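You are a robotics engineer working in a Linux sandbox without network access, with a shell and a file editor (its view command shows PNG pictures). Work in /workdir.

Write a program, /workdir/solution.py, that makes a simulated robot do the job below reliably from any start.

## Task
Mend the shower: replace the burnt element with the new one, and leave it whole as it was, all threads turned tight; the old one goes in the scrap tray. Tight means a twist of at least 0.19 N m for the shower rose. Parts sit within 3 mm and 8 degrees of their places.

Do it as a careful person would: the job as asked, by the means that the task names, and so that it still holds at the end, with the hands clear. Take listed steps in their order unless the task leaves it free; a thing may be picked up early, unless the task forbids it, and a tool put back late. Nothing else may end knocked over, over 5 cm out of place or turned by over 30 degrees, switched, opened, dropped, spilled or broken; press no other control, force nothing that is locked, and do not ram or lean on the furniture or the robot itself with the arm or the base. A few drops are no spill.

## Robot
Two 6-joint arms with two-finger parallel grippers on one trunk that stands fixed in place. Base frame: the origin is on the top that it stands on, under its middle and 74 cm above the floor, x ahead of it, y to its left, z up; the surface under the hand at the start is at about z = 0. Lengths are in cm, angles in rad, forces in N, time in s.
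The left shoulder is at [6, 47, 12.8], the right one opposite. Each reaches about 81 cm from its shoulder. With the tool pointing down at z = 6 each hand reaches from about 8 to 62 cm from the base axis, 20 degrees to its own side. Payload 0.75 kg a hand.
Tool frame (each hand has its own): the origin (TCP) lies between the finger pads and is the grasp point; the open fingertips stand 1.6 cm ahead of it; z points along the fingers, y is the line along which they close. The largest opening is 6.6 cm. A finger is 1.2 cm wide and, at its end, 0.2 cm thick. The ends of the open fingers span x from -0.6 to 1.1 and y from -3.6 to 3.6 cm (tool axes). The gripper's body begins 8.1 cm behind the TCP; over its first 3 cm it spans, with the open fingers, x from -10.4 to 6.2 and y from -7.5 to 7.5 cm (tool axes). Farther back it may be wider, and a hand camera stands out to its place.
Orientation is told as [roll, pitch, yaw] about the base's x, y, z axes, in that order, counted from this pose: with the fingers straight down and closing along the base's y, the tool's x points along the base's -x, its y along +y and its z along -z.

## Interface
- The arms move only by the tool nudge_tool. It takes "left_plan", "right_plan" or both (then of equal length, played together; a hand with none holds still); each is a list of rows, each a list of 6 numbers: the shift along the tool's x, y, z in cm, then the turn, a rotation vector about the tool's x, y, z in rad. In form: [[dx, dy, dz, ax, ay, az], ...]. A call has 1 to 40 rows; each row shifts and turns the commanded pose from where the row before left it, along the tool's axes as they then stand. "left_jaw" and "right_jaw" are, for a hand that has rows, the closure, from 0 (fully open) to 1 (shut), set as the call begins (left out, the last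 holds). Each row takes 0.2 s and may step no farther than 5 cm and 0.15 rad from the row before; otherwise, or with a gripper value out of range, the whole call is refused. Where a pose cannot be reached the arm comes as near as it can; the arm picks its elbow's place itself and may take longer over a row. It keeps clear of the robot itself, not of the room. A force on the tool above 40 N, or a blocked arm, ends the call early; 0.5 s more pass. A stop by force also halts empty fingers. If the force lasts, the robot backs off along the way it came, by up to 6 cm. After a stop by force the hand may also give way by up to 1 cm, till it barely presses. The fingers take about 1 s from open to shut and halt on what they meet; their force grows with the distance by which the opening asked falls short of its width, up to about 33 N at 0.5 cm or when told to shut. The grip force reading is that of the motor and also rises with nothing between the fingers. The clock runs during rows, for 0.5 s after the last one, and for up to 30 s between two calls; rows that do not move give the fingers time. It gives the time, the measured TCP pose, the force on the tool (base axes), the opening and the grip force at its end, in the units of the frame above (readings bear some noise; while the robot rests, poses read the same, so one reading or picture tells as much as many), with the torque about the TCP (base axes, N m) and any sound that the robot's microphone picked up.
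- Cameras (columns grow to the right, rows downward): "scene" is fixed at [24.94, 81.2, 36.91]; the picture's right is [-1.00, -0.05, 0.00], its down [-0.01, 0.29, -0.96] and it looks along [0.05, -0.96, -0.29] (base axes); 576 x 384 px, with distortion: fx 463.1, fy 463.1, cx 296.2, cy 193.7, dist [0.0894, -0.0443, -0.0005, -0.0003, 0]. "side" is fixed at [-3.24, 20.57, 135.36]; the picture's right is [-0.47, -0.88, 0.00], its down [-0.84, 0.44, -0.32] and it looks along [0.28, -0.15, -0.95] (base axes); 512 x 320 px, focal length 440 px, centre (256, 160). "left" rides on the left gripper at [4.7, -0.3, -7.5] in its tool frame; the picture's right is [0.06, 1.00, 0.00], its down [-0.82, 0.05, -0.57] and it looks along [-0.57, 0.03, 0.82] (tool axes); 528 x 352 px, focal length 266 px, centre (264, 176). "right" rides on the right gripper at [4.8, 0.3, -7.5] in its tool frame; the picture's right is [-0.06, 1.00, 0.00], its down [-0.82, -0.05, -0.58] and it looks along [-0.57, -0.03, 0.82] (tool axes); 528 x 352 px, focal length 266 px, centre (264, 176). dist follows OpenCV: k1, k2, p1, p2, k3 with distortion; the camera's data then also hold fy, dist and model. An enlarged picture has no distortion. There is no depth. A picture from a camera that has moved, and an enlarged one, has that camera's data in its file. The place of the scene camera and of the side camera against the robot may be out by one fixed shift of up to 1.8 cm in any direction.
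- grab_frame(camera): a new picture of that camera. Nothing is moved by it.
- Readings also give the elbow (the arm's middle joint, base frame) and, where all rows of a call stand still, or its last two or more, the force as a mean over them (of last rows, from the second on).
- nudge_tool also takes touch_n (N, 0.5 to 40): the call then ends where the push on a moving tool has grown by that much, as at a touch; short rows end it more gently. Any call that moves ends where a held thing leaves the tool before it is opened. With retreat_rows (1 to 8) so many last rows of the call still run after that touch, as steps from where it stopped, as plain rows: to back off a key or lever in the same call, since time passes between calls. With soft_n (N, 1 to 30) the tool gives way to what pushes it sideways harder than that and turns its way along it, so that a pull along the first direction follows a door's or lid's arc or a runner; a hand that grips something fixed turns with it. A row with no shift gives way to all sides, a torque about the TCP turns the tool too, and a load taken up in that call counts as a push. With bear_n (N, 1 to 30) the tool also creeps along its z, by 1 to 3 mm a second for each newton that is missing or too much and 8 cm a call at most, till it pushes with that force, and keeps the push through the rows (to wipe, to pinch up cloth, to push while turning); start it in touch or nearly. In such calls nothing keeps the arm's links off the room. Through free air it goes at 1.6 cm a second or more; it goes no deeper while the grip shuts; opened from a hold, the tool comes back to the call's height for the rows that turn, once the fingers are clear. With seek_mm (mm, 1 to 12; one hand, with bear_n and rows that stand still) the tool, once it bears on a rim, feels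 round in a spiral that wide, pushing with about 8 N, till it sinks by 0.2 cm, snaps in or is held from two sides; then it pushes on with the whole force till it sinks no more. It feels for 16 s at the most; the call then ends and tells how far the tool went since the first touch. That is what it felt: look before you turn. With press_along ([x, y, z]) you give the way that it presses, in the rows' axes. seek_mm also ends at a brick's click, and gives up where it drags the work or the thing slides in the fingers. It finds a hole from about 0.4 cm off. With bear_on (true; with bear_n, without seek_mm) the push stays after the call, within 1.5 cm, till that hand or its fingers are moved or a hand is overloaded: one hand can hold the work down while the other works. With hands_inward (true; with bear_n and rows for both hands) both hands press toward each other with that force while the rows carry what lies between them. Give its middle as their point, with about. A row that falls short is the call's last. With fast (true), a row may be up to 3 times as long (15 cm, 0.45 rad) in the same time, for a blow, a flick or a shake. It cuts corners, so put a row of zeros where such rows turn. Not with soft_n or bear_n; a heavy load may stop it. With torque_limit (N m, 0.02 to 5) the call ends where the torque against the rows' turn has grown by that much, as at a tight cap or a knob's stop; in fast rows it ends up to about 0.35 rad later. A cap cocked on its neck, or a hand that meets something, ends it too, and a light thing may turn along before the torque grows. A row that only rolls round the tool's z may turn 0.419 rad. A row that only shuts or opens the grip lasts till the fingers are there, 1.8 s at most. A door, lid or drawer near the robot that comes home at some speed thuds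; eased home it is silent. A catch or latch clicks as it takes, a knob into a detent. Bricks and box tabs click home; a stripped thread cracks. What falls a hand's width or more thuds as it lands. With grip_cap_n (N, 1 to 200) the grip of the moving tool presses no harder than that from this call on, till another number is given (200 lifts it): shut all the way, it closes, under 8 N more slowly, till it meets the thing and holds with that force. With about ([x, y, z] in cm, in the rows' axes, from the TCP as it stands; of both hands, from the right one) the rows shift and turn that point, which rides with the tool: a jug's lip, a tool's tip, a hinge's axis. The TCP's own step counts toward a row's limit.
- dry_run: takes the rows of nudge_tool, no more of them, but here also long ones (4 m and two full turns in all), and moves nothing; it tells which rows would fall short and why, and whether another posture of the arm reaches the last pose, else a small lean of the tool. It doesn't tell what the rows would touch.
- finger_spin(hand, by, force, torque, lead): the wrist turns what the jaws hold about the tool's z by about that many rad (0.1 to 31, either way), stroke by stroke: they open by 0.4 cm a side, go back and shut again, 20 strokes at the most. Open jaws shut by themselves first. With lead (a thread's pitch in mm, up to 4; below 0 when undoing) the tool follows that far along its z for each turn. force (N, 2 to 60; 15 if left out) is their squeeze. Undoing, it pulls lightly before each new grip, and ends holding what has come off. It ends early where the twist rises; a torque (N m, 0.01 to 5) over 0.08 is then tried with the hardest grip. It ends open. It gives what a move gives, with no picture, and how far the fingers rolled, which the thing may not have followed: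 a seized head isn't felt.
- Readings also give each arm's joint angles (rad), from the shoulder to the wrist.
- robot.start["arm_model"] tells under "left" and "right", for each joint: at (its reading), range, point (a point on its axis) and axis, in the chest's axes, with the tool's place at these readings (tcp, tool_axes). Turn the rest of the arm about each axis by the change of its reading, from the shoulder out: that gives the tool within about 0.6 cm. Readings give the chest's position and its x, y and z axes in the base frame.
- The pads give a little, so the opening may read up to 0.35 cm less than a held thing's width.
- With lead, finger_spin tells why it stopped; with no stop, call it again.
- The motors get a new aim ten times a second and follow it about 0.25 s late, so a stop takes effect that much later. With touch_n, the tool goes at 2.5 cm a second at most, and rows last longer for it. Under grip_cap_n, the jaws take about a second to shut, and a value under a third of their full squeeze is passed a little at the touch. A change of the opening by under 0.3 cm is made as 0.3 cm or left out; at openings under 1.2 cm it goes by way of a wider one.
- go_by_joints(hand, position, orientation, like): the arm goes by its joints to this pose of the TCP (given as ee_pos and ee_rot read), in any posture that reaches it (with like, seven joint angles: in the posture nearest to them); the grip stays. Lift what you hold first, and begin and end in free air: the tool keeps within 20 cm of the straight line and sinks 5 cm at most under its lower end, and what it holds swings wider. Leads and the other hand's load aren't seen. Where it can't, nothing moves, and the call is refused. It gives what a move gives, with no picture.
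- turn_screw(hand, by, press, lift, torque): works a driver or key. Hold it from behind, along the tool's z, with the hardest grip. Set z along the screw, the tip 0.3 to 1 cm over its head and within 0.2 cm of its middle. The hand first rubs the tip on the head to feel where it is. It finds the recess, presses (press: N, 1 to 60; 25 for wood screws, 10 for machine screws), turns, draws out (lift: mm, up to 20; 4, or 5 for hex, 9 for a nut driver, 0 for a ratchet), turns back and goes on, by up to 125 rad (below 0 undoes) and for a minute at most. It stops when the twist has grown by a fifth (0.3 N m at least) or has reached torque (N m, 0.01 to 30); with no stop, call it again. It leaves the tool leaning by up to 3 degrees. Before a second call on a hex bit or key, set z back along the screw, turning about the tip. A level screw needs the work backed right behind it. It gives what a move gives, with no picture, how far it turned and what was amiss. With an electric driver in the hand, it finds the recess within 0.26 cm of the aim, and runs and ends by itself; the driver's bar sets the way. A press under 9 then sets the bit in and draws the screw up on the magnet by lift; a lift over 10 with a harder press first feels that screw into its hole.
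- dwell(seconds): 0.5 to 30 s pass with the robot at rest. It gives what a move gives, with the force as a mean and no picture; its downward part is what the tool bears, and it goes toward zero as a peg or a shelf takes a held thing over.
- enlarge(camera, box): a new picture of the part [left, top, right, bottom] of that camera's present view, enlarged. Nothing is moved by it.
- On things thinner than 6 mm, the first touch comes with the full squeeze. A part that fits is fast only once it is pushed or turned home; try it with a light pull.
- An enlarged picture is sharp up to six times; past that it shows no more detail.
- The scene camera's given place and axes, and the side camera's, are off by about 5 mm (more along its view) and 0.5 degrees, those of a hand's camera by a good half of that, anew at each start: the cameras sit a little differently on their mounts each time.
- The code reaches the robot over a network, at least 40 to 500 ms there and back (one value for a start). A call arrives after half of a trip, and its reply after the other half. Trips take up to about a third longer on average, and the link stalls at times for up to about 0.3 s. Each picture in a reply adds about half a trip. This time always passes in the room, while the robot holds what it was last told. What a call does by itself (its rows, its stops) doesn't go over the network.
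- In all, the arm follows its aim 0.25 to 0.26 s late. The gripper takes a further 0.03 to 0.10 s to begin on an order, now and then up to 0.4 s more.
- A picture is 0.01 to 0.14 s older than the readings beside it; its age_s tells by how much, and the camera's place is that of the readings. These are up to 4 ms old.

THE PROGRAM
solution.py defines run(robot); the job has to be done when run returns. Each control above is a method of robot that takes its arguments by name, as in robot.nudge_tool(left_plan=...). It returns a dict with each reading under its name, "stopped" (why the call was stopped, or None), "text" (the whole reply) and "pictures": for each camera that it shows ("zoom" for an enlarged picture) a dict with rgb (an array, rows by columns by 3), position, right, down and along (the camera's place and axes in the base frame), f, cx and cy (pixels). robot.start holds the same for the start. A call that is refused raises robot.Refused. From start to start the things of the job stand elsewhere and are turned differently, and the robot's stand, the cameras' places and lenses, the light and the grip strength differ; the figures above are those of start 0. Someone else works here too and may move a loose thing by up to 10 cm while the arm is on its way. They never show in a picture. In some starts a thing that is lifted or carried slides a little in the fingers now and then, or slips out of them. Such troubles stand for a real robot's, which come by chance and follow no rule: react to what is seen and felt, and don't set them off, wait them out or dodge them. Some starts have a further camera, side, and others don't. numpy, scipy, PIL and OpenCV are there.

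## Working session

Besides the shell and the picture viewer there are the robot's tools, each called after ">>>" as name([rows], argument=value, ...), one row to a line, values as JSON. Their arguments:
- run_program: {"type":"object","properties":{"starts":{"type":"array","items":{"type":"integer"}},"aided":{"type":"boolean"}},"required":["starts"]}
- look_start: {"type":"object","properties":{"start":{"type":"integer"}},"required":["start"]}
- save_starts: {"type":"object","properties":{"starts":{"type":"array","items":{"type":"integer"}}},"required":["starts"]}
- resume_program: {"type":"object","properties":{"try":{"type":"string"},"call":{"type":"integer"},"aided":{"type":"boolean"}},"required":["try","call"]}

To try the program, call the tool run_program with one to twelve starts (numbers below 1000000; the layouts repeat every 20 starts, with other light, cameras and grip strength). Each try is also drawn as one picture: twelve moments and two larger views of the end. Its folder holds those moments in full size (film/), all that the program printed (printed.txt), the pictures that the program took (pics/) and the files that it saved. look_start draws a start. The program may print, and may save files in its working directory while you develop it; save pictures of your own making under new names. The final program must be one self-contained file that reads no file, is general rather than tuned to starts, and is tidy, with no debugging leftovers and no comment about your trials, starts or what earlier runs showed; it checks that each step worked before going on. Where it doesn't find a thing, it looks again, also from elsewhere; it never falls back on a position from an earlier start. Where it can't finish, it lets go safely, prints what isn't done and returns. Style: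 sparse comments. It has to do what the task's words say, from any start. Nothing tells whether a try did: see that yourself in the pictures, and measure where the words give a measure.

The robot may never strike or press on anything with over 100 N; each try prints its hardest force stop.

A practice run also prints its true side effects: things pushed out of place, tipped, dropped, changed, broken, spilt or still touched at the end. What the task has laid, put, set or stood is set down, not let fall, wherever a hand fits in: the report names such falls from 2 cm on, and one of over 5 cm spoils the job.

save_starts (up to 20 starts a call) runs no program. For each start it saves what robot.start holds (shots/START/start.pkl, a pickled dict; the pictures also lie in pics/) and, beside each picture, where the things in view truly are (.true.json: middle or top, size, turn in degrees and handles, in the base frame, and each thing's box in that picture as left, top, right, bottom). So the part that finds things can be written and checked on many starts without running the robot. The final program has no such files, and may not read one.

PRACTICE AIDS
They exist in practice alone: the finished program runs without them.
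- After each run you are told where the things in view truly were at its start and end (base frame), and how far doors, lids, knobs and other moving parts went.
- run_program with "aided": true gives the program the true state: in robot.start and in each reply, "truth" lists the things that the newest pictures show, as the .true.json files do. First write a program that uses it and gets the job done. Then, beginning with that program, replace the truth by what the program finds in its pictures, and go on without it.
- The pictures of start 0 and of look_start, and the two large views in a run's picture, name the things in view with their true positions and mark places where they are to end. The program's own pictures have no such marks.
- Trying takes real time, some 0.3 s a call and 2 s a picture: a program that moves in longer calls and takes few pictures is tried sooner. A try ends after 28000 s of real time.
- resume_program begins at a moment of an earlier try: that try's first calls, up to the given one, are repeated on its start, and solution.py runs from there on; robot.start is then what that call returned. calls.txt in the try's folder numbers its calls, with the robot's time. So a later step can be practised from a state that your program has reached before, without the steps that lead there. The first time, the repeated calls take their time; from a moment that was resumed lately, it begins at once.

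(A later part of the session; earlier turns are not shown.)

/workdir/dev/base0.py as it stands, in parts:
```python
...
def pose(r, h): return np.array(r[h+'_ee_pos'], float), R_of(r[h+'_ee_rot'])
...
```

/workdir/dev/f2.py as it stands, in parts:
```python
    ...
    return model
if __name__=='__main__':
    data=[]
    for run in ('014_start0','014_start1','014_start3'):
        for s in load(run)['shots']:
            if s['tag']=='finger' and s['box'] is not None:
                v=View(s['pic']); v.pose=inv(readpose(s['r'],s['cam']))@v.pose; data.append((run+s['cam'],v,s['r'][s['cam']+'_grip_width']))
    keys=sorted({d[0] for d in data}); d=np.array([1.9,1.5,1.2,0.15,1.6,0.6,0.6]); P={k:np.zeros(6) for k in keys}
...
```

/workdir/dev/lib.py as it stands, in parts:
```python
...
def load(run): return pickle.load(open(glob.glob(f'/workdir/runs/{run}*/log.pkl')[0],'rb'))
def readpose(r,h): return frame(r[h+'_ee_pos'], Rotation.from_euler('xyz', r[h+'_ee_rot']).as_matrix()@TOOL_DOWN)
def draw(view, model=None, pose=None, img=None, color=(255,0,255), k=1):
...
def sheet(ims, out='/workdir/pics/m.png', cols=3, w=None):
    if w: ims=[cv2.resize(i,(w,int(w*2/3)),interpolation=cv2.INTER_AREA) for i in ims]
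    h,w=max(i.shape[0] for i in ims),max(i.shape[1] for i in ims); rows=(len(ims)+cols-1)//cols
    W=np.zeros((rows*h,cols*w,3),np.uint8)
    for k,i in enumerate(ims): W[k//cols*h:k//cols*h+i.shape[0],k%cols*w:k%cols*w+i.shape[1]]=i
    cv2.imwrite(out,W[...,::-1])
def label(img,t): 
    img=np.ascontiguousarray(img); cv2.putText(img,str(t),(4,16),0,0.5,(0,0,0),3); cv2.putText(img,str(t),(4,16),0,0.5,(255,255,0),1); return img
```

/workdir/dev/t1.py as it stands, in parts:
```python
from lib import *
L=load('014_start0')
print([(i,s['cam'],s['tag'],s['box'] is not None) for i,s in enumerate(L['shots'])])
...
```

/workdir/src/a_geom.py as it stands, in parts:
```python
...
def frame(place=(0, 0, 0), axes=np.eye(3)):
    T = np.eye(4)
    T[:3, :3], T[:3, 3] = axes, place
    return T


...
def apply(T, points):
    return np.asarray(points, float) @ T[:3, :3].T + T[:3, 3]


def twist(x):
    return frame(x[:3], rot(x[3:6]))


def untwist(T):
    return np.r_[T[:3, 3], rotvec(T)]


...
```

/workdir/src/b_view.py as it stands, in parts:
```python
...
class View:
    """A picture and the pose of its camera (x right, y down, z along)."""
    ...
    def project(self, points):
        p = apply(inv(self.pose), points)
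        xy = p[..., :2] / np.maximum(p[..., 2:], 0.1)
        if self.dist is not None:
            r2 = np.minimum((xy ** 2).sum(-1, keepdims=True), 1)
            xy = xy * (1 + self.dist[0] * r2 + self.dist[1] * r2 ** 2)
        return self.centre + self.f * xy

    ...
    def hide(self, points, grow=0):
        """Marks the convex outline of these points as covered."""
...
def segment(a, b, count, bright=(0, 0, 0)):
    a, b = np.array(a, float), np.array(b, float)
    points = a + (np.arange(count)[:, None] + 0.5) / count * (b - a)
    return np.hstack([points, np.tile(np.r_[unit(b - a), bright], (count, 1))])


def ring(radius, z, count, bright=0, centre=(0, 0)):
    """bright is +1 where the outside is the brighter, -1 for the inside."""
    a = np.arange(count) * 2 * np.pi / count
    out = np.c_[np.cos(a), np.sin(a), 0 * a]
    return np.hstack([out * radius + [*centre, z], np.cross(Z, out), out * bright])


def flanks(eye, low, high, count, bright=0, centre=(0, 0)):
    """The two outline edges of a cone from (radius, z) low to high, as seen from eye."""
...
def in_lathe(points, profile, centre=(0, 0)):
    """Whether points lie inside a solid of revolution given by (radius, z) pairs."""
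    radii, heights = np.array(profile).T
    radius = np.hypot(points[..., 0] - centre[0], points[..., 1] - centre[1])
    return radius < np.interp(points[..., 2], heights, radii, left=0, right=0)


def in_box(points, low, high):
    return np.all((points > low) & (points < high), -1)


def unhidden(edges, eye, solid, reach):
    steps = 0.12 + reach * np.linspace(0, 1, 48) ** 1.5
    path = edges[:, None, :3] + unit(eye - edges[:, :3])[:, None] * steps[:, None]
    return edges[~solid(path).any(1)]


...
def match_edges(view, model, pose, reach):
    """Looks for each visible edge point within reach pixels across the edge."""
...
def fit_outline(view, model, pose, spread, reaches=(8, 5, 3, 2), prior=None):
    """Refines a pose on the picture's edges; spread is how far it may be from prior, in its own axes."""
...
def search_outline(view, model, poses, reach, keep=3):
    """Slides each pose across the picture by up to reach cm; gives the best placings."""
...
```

View /workdir/pics/m.png

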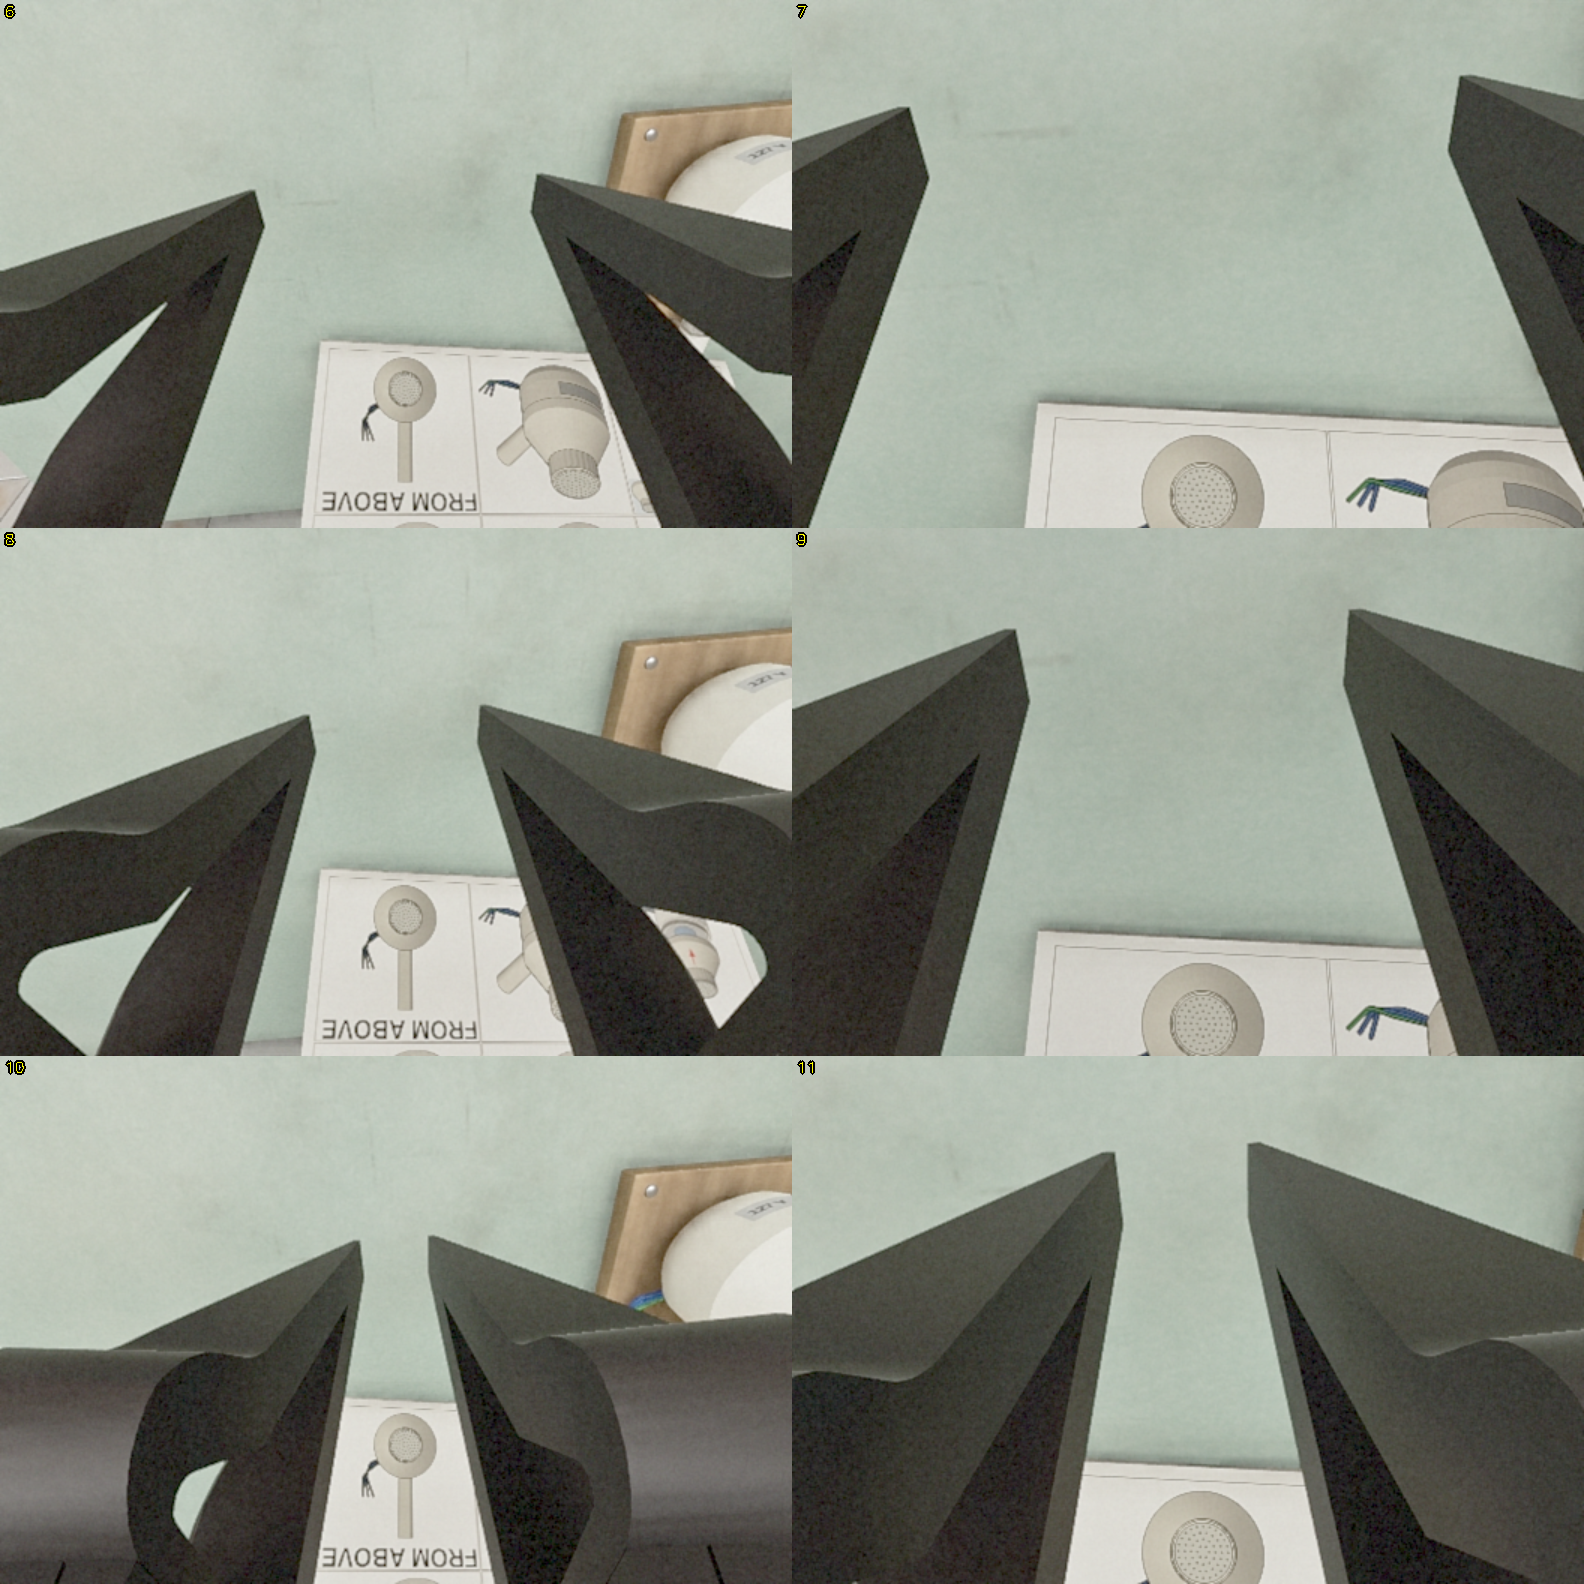

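```bash
cd /workdir/dev; cat > f3.py <<'E'
from lib import *
def fingers(w, d):
    a,ya,b,c,t,zt,xt,xl,y0,zl=d
    def model(eye):
        E=[]
        for s in (1,-1):
            y=s*(w/2+y0)
            A=np.array([xt,y,zt]);B=np.array([-xl,y,zl]);C=np.array([-a,y+s*ya,-2.5]);D=np.array([xt,y+s*t,zt]);F=np.array([b,y+s*c,-1.2])
            E.append(segment(A*.88+B*.12,B*.88+A*.12,10,(0,-s,0)))
            E.append(segment(B*.96+C*.04,C,24,(0,-s,0)))
            E.append(segment(D*.95+F*.05,F,24,(1,0,0.3)))
        return np.vstack(E)
    return model
if __name__=='__main__':
    data=[]
    for run in ('014_start0','014_start1','014_start3'):
        for s in load(run)['shots']:
            if s['tag']=='finger' and s['box'] is not None:
                v=View(s['pic']); v.pose=inv(readpose(s['r'],s['cam']))@v.pose; data.append((run+s['cam'],v,s['r'][s['cam']+'_grip_width']))
    print([d[2] for d in data])
    keys=sorted({d[0] for d in data})
    for a0,ya0 in ((1.08,0),(0.6,0),(1.0,.3),(1.0,-.3),(2,0)):
      d=np.array([a0,ya0,1.18,1.36,0.17,1.6,0.6,0.36,0,1.6]); P={k:np.zeros(6) for k in keys}
      for k,v,w in data:
        if w>6:
            p=search_outline(v,fingers(w,d),[np.eye(4)],0.6)[0]; P[k]=untwist(fit_outline(v,fingers(w,d),p,[.3,.3,.3,.005,.005,.005],(14,8,5)).pose)
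      free=[0,1,2,3,4,7,8,9]
      for reach in (25,20,14,10,6,4,3):
        M=[]
        for k,v,w in data:
            e0=fingers(w,d)(None); e,f,n,wt=match_edges(v,fingers(w,d),twist(P[k]),reach); idx=cKDTree(e0[:,:3]).query(e[:,:3])[1]; M.append((idx,f,n,wt))
        def res(x):
            dd=d.copy(); dd[free]=x[:8]; out=[]
            for (k,v,w),(idx,f,n,wt) in zip(data,M):
                p=x[8+6*keys.index(k):][:6]; out.append(wt*((v.project(apply(twist(p),fingers(w,dd)(None)[idx,:3]))-f)*n).sum(1))
            return np.concatenate(out+[x[8:]/np.tile([.3,.3,.3,.004,.004,.004],len(keys))])
        r=least_squares(res,np.r_[d[free],np.concatenate([P[k] for k in keys])],loss='cauchy',f_scale=reach*.3,max_nfev=15)
        d[free]=r.x[:8]; P={k:r.x[8+6*i:][:6] for i,k in enumerate(keys)}
      print(d,np.median(abs(r.fun)),r.cost,np.mean(np.concatenate([m[3] for m in M])))
    for k in keys: print(k,P[k][:3],np.degrees(P[k][3:]), [v.pose[:3,3] for kk,v,w in data if kk==k][0])
    sheet([draw(v,fingers(w,d),twist(P[k])) for k,v,w in data[9:12]])
E
time python3 f3.py
```

```text
[6.59, 4.0, 1.69, 6.59, 4.0, 1.6, 6.59, 3.99, 1.6, 6.59, 3.99, 1.7, 6.6, 4.0, 1.6, 6.6, 4.0, 1.7]
[ 1.879  0.416  1.132  1.474  0.17   1.6    0.6    0.384 -0.001  1.606] 0.2571985349533778 124.23281944222676 0.9581857801536947
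[ 1.879  0.416  1.132  1.474  0.171  1.6    0.6    0.384 -0.001  1.606] 0.25703790717507147 124.37787940344755 0.958182486107045
[ 1.879  0.416  1.132  1.475  0.17   1.6    0.6    0.384 -0.001  1.606] 0.2570916894887357 124.4431954093525 0.9581864226790694
[ 1.879  0.416  1.132  1.475  0.171  1.6    0.6    0.384 -0.001  1.606] 0.2573589613404109 124.37808581219727 0.9581857576420475
[ 1.879  0.416  1.132  1.475  0.17   1.6    0.6    0.384 -0.001  1.606] 0.25922216913581203 124.428620583683 0.9581820770492665
014_start0left [0.225 0.23  0.009] [ 0.09  -0.343 -0.422] [ 4.724 -0.284 -7.585]
014_start0right [ 0.371 -0.096 -0.442] [-0.218 -0.063 -0.211] [ 4.745  0.19  -7.554]
014_start1left [ 0.016  0.217 -0.046] [-0.114  0.493  0.242] [ 4.714 -0.223 -7.582]
014_start1right [ 0.16   0.19  -0.162] [-0.103  0.059 -0.085] [ 4.694  0.251 -7.555]
014_start3left [ 0.021 -0.2    0.017] [ 0.209  0.177 -0.021] [ 4.707 -0.319 -7.561]
014_start3right [ 0.682 -0.029 -0.008] [-0.022 -0.083 -0.22 ] [ 4.826  0.211 -7.547]
real	0m27.472s
user	0m43.540s
sys	0m0.335s
```

View /workdir/pics/m.png

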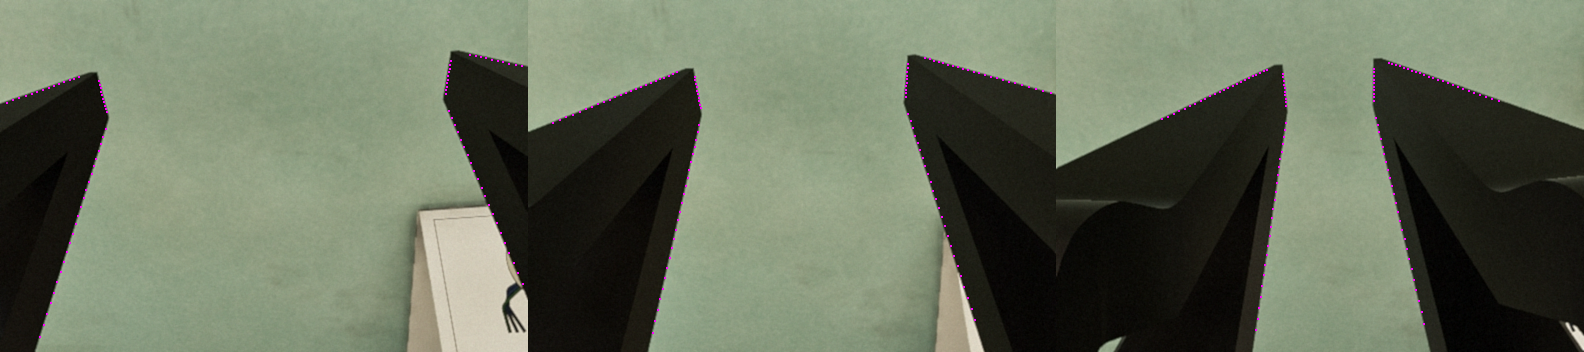

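```bash
cd /workdir/dev; cat > t1.py <<'E'
from lib import *
L=load('014_start0')
ims=[label(s['pic']['rgb'].copy(),i) for i,s in enumerate(L['shots']) if s['tag']=='view']
sheet(ims,cols=5,w=390)
for t in L['start']['truth']: print(t)
E
python3 t1.py
```

```text
{'name': 'new element', 'centre': [22.0, -1.0, 1.0], 'size': [2.6, 1.9, 5.4], 'yaw': 143.0, 'tilt': 90, 'foot_top_z': [0.0, 1.9]}
{'name': 'shower rose', 'centre': [36.5, -10.0, 11.1], 'size': [10.0, 10.0, 7.2], 'yaw': -90.0, 'tilt': 0, 'foot_top_z': [7.5, 14.7]}
{'name': 'shower scrap', 'top': [36.5, 23.0, 0.4], 'size': [12.4, 9.4], 'yaw': -90.0}
{'name': 'slotted block', 'centre': [35.0, 7.0, 0.8], 'size': [11.0, 4.4, 1.5], 'yaw': -90.0, 'tilt': 0, 'foot_top_z': [0.0, 1.5]}
{'name': 'scrap tray', 'centre': [36.5, 23.0, 1.5], 'size': [13.0, 10.0, 3.0], 'yaw': -90.0, 'tilt': 0, 'foot_top_z': [0.0, 3.0]}
{'name': 'shower leaflet', 'centre': [62.1, -23.1, 13.3], 'size': [42.0, 19.3, 26.5], 'yaw': -100.0, 'tilt': 0, 'foot_top_z': [0.0, 26.5]}
```

View /workdir/pics/m.png

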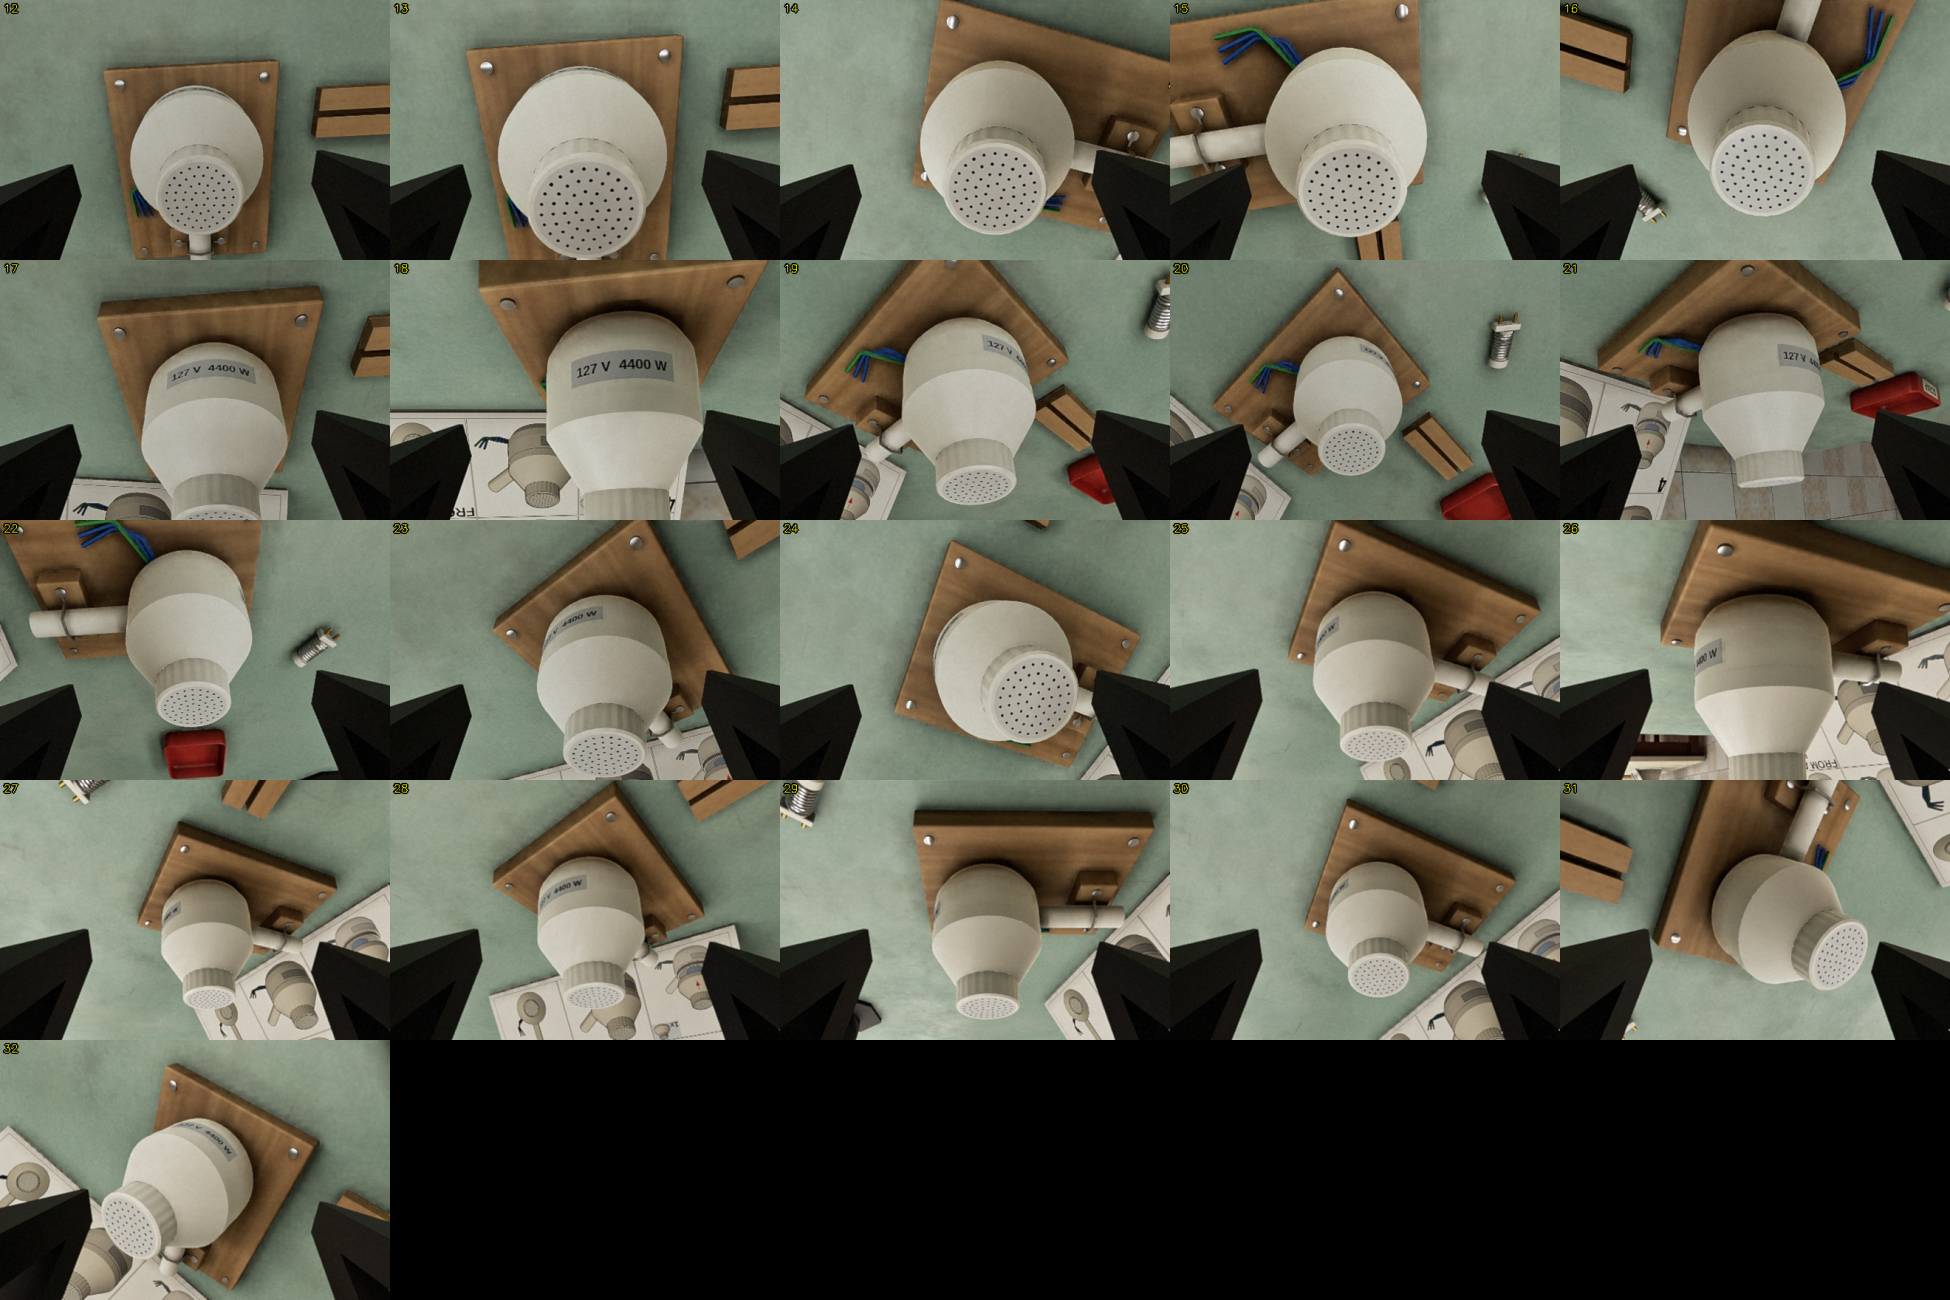

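```bash
cd /workdir; cat > src/c_shapes.py <<'E'


# ---------------------------------------------------------------- the fingers (tool frame)

def finger_corners(opening, side):
    """Upper and lower corner of the tip, and far points on the lower and the outer edge."""
    corners = np.array([[0.85, 0, 1.6], [0.85, 0.17, 1.6], [-0.134, 0, 1.6],
                        [-1.629, 0.416, -2.5], [1.382, 1.474, -1.2]])
    return (corners + Y * opening / 2) * [1, side, 1]


def fingers_model(opening):
    def edges(eye):
        parts = []
        for side in (1, -1):
            top, outer, low, low_far, outer_far = finger_corners(opening, side)
            parts += [segment(0.88 * top + 0.12 * low, 0.88 * low + 0.12 * top, 12, -side * Y),
                      segment(0.96 * low + 0.04 * low_far, low_far, 24, -side * Y),
                      segment(0.95 * outer + 0.05 * outer_far, outer_far, 24, X + 0.3 * Z)]
        return np.vstack(parts)
    return edges


def hide_fingers(view, tool, opening):
    for side in (1, -1):
        top, outer, low, low_far, outer_far = finger_corners(opening, side)
        wedge = [top, outer, low, low + 1.5 * (low_far - low), outer + 2.2 * (outer_far - outer)]
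        root = [(x, side * (opening / 2 + y), -4.6) for x in (-2.3, 2.95) for y in (1.0, 8)]
        for points in (wedge, root):
            view.hide(apply(tool, points), grow=2 + view.f / 200)
E
cat >> dev/lib.py <<'E'
def mounts(L):
    out={}
    for s in L['shots']:
        if s['tag']=='finger' and s['box'] is not None and s['r'][s['cam']+'_grip_width']>6:
            h=s['cam']; v=View(s['pic']); v.pose=inv(readpose(s['r'],h))@v.pose; m=fingers_model(s['r'][h+'_grip_width'])
            p=search_outline(v,m,[np.eye(4)],0.9)[0]; f=fit_outline(v,m,p,[.4,.4,.4,.005,.005,.005],(20,12,8,5,3,2),prior=np.eye(4))
            out[h]=(v.pose,inv(f.pose)@v.pose,f.support)
    return out
E
cd dev; cat > s1.py <<'E'
from lib import *
D0=dict(bx0=-7,bx1=13,by=7,bh=1.8,zs=9.0,rc=2.8,zc=12.5,rk=2.7,zk=14.5,rt=2.6,pr=1.0,pz=5.0,px=14.0,rb=4.85,zb=4.5)
def shower(d):
    prof=[(3.5,d['bh']),(d['rb'],d['zb']),(5,7.5),(5,d['zs']),(d['rc'],d['zc']),(d['rk'],14.7)]
    def solid(p):
        return in_lathe(p,[(r-.03,z) for r,z in prof])|in_box(p,(d['bx0']+.05,-d['by']+.05,0),(d['bx1']-.05,d['by']-.05,d['bh']-.05))|((np.hypot(p[...,1],p[...,2]-d['pz'])<d['pr']-.05)&(p[...,0]>0)&(p[...,0]<d['px']))
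    def edges(eye,cull=True):
        P=frame((0,0,d['pz']),rot(Y*np.pi/2)); pe=flanks(apply(inv(P),eye),(d['pr'],5.5),(d['pr'],d['px']-.3),10,-1)
        pe=np.hstack([apply(P,pe[:,:3]),pe[:,3:6]@P[:3,:3].T,pe[:,6:]@P[:3,:3].T])
        lo,hi=np.array([d['bx0'],-d['by'],0]),np.array([d['bx1'],d['by'],d['bh']])
        c=[(lo[0],lo[1]),(hi[0],lo[1]),(hi[0],hi[1]),(lo[0],hi[1])]
        E=[segment((*c[i],z),(*c[(i+1)%4],z),16) for i in range(4) for z in (0,d['bh'])]+[segment((*k,0.2),(*k,d['bh']-.2),3) for k in c]
        E+=[pe,ring(5,d['zs'],48),ring(d['rc'],d['zc'],32),ring(d['rt'],14.7,40),flanks(eye,(5,d['zs']),(d['rc'],d['zc']),10,-1),flanks(eye,(d['rk'],d['zc']+.2),(d['rk'],14.4),6),flanks(eye,(5,7.5),(5,d['zs']),4,-1),flanks(eye,(d['rb'],d['zb']),(d['rb'],7.3),5,-1)]
        E=np.vstack(E)
        return unhidden(E,eye,solid,14) if cull else E
    return edges
def views(run):
    L=load(run); M=mounts(L); S=[t['centre'] for t in L['start']['truth'] if t['name']=='shower rose'][0]; out=[]
    for s in L['shots']:
        if s['tag']=='view':
            h=s['cam']; T=readpose(s['r'],h); v=View(s['pic'],T@M[h][1]); hide_fingers(v,T,s['r'][h+'_grip_width']); v.h=h; v.T=T; v.r=s['r']; v.S=frame((S[0],S[1],0)); v.run=run; v.M=M[h][1]; out.append(v)
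    return out,M,L
if __name__=='__main__':
    V,M,L=views('014_start0'); print({h:(M[h][1][:3,3],M[h][2]) for h in M})
    m=shower(D0); ims=[]
    for v in V:
        fits=[fit_outline(v,m,p,[1,1,1,.08,.08,.08],(16,12,8,5,3,2)) for p in search_outline(v,m,[v.S@twist([0,0,0,0,0,a]) for a in (-.07,0,.07)],2.5)]
        f=max(fits,key=lambda f:f.support); ims.append(label(draw(v,m,f.pose),'%.2f'%f.support))
    sheet(ims[::2],cols=4,w=480)
E
time python3 s1.py
```

```text
{'left': (array([ 4.744, -0.535, -7.586]), 1.0), 'right': (array([ 4.618,  0.318, -7.119]), 1.0)}
real	0m3.933s
user	0m3.961s
sys	0m0.312s
```

View /workdir/pics/m.png

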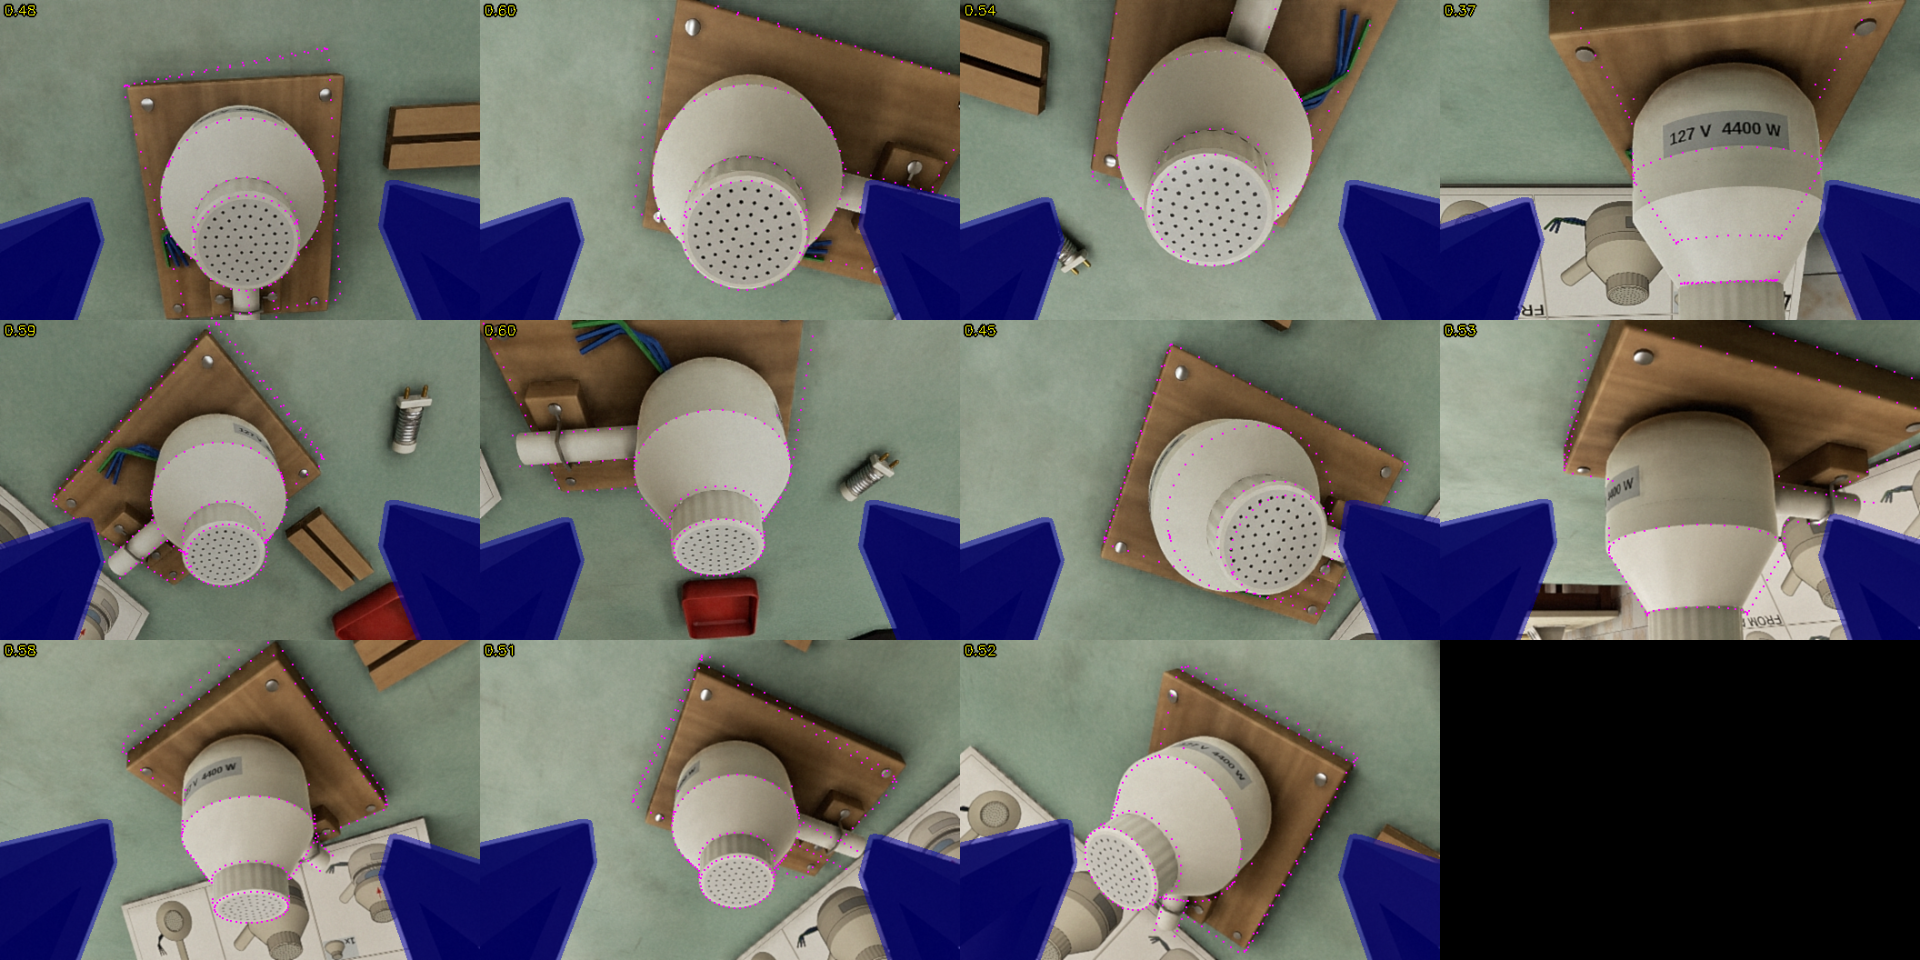

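```bash
cd /workdir/dev; cat >> lib.py <<'E'
def bundle(V, poses, maker, d, free, reaches, spread=(1,1,1,.08,.08,.08), sig=0.5):
    d=dict(d); d0=dict(d); poses=list(poses); pri=list(poses); spread=np.array(spread,float)
    for reach in reaches:
        data=[]
        for v,p in zip(V,poses):
            eye=apply(inv(p),v.pose[:3,3]); full=maker(d)(eye,False); e,f,n,w=match_edges(v,maker(d),p,reach)
            data.append((eye,cKDTree(full[:,:6]).query(e[:,:6])[1],f,n,w,len(full)))
        for it in range(3):
            H=np.eye(len(free))/sig**2; g=np.array([d[k]-d0[k] for k in free])/sig**2; keep=[]; allm=[]
            for v,p,p0,(eye,idx,f,n,w,N) in zip(V,poses,pri,data):
                def miss(pts,x=np.zeros(6)): return ((v.project(apply(p@twist(x),pts))-f)*n).sum(1)
                def pts(dd):
                    E=maker(dd)(eye,False); return E[idx,:3] if len(E)==N else None
                P=pts(d)
                if P is None: keep.append(None); continue
                m=miss(P); Jp=np.array([miss(P,s)-m for s in np.eye(6)*1e-4]).T*1e4
                Jd=np.array([(lambda Q: miss(Q)-m if Q is not None else 0*m)(pts({**d,k:d[k]+1e-4})) for k in free]).T*1e4
                W=w/(1+(m/(.35*reach))**2)**2; allm.append(m[w>.4])
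                A=Jp.T@(Jp*W[:,None])+np.diag(spread**-2); B=Jp.T@(Jd*W[:,None]); a=Jp.T@(W*m)+untwist(inv(p0)@p)/spread**2
                H+=Jd.T@(Jd*W[:,None])-B.T@np.linalg.solve(A,B); g+=Jd.T@(W*m)-B.T@np.linalg.solve(A,a); keep.append((A,B,a))
            dx=-np.linalg.solve(H,g)
            for k,x in zip(free,dx): d[k]+=x
            poses=[p if k is None else p@twist(-np.linalg.solve(k[0],k[2]+k[1]@dx)) for p,k in zip(poses,keep)]
    print({k:round(float(d[k]),3) for k in free},'med',np.median(abs(np.concatenate(allm))))
    return d,poses
E
cat > s2.py <<'E'
from s1 import *
V=[]
for r in ('014_start0','014_start1','014_start3'): V+=views(r)[0]
d=dict(D0,bx0=-6.5,bx1=13.5,pr=1.05)
for rnd in range(2):
    m=shower(d); P=[];S=[]
    for v in V:
        fits=[fit_outline(v,m,p,[1,1,1,.08,.08,.08],(16,12,8,5,3,2)) for p in search_outline(v,m,[v.S@twist([0,0,0,0,0,a]) for a in (-.07,0,.07)],2.5)]
        f=max(fits,key=lambda f:f.support); P.append(f.pose); S.append(f.support)
    print(np.round(S,2))
    ok=[i for i in range(len(V)) if S[i]>np.quantile(S,.25)]
    d,PP=bundle([V[i] for i in ok],[P[i] for i in ok],shower,d,[k for k in d if k not in('zk','px','zb')],(12,8,6,4,3,2))
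sheet([draw(V[i],shower(d),p) for i,p in zip(ok,PP)][::4],cols=4,w=480)
E
time python3 s2.py
```

```text
[0.51 0.4  0.6  0.35 0.67 0.59 0.55 0.61 0.6  0.67 0.64 0.59 0.47 0.58 0.58 0.68 0.52 0.61 0.62 0.73 0.56 0.54 0.36 0.57 0.43 0.65 0.62 0.59 0.65 0.58 0.56 0.55 0.6  0.61 0.54 0.65 0.59 0.67 0.62
 0.64 0.58 0.76 0.58 0.62 0.49 0.53 0.63 0.71 0.56 0.59 0.69 0.61 0.57 0.65 0.63 0.69 0.62 0.69 0.58 0.73 0.62]
{'bx0': -6.148, 'bx1': 13.406, 'by': 7.414, 'bh': 1.847, 'zs': 8.954, 'rc': 2.705, 'zc': 12.652, 'rk': 2.72, 'rt': 2.705, 'pr': 1.081, 'pz': 4.952, 'rb': 5.002} med 0.27982651281780957
[0.86 0.43 0.92 0.82 0.9  0.92 0.79 0.93 0.93 0.83 0.94 0.91 0.82 0.89 0.73 0.89 0.79 0.89 0.87 0.96 0.83 0.81 0.83 0.84 0.83 0.67 0.86 0.87 0.8  0.87 0.89 0.62 0.92 0.89 0.8  0.93 0.85 0.91 0.9
 0.9  0.94 0.97 0.89 0.91 0.54 0.83 0.9  0.83 0.93 0.92 0.88 0.96 0.92 0.94 0.83 0.93 0.87 0.9  0.95 0.97 0.87]
{'bx0': -6.148, 'bx1': 13.398, 'by': 7.424, 'bh': 1.845, 'zs': 8.949, 'rc': 2.706, 'zc': 12.652, 'rk': 2.718, 'rt': 2.702, 'pr': 1.08, 'pz': 4.939, 'rb': 5.004} med 0.26665456359808776
real	0m37.681s
user	0m37.470s
sys	0m1.385s
```

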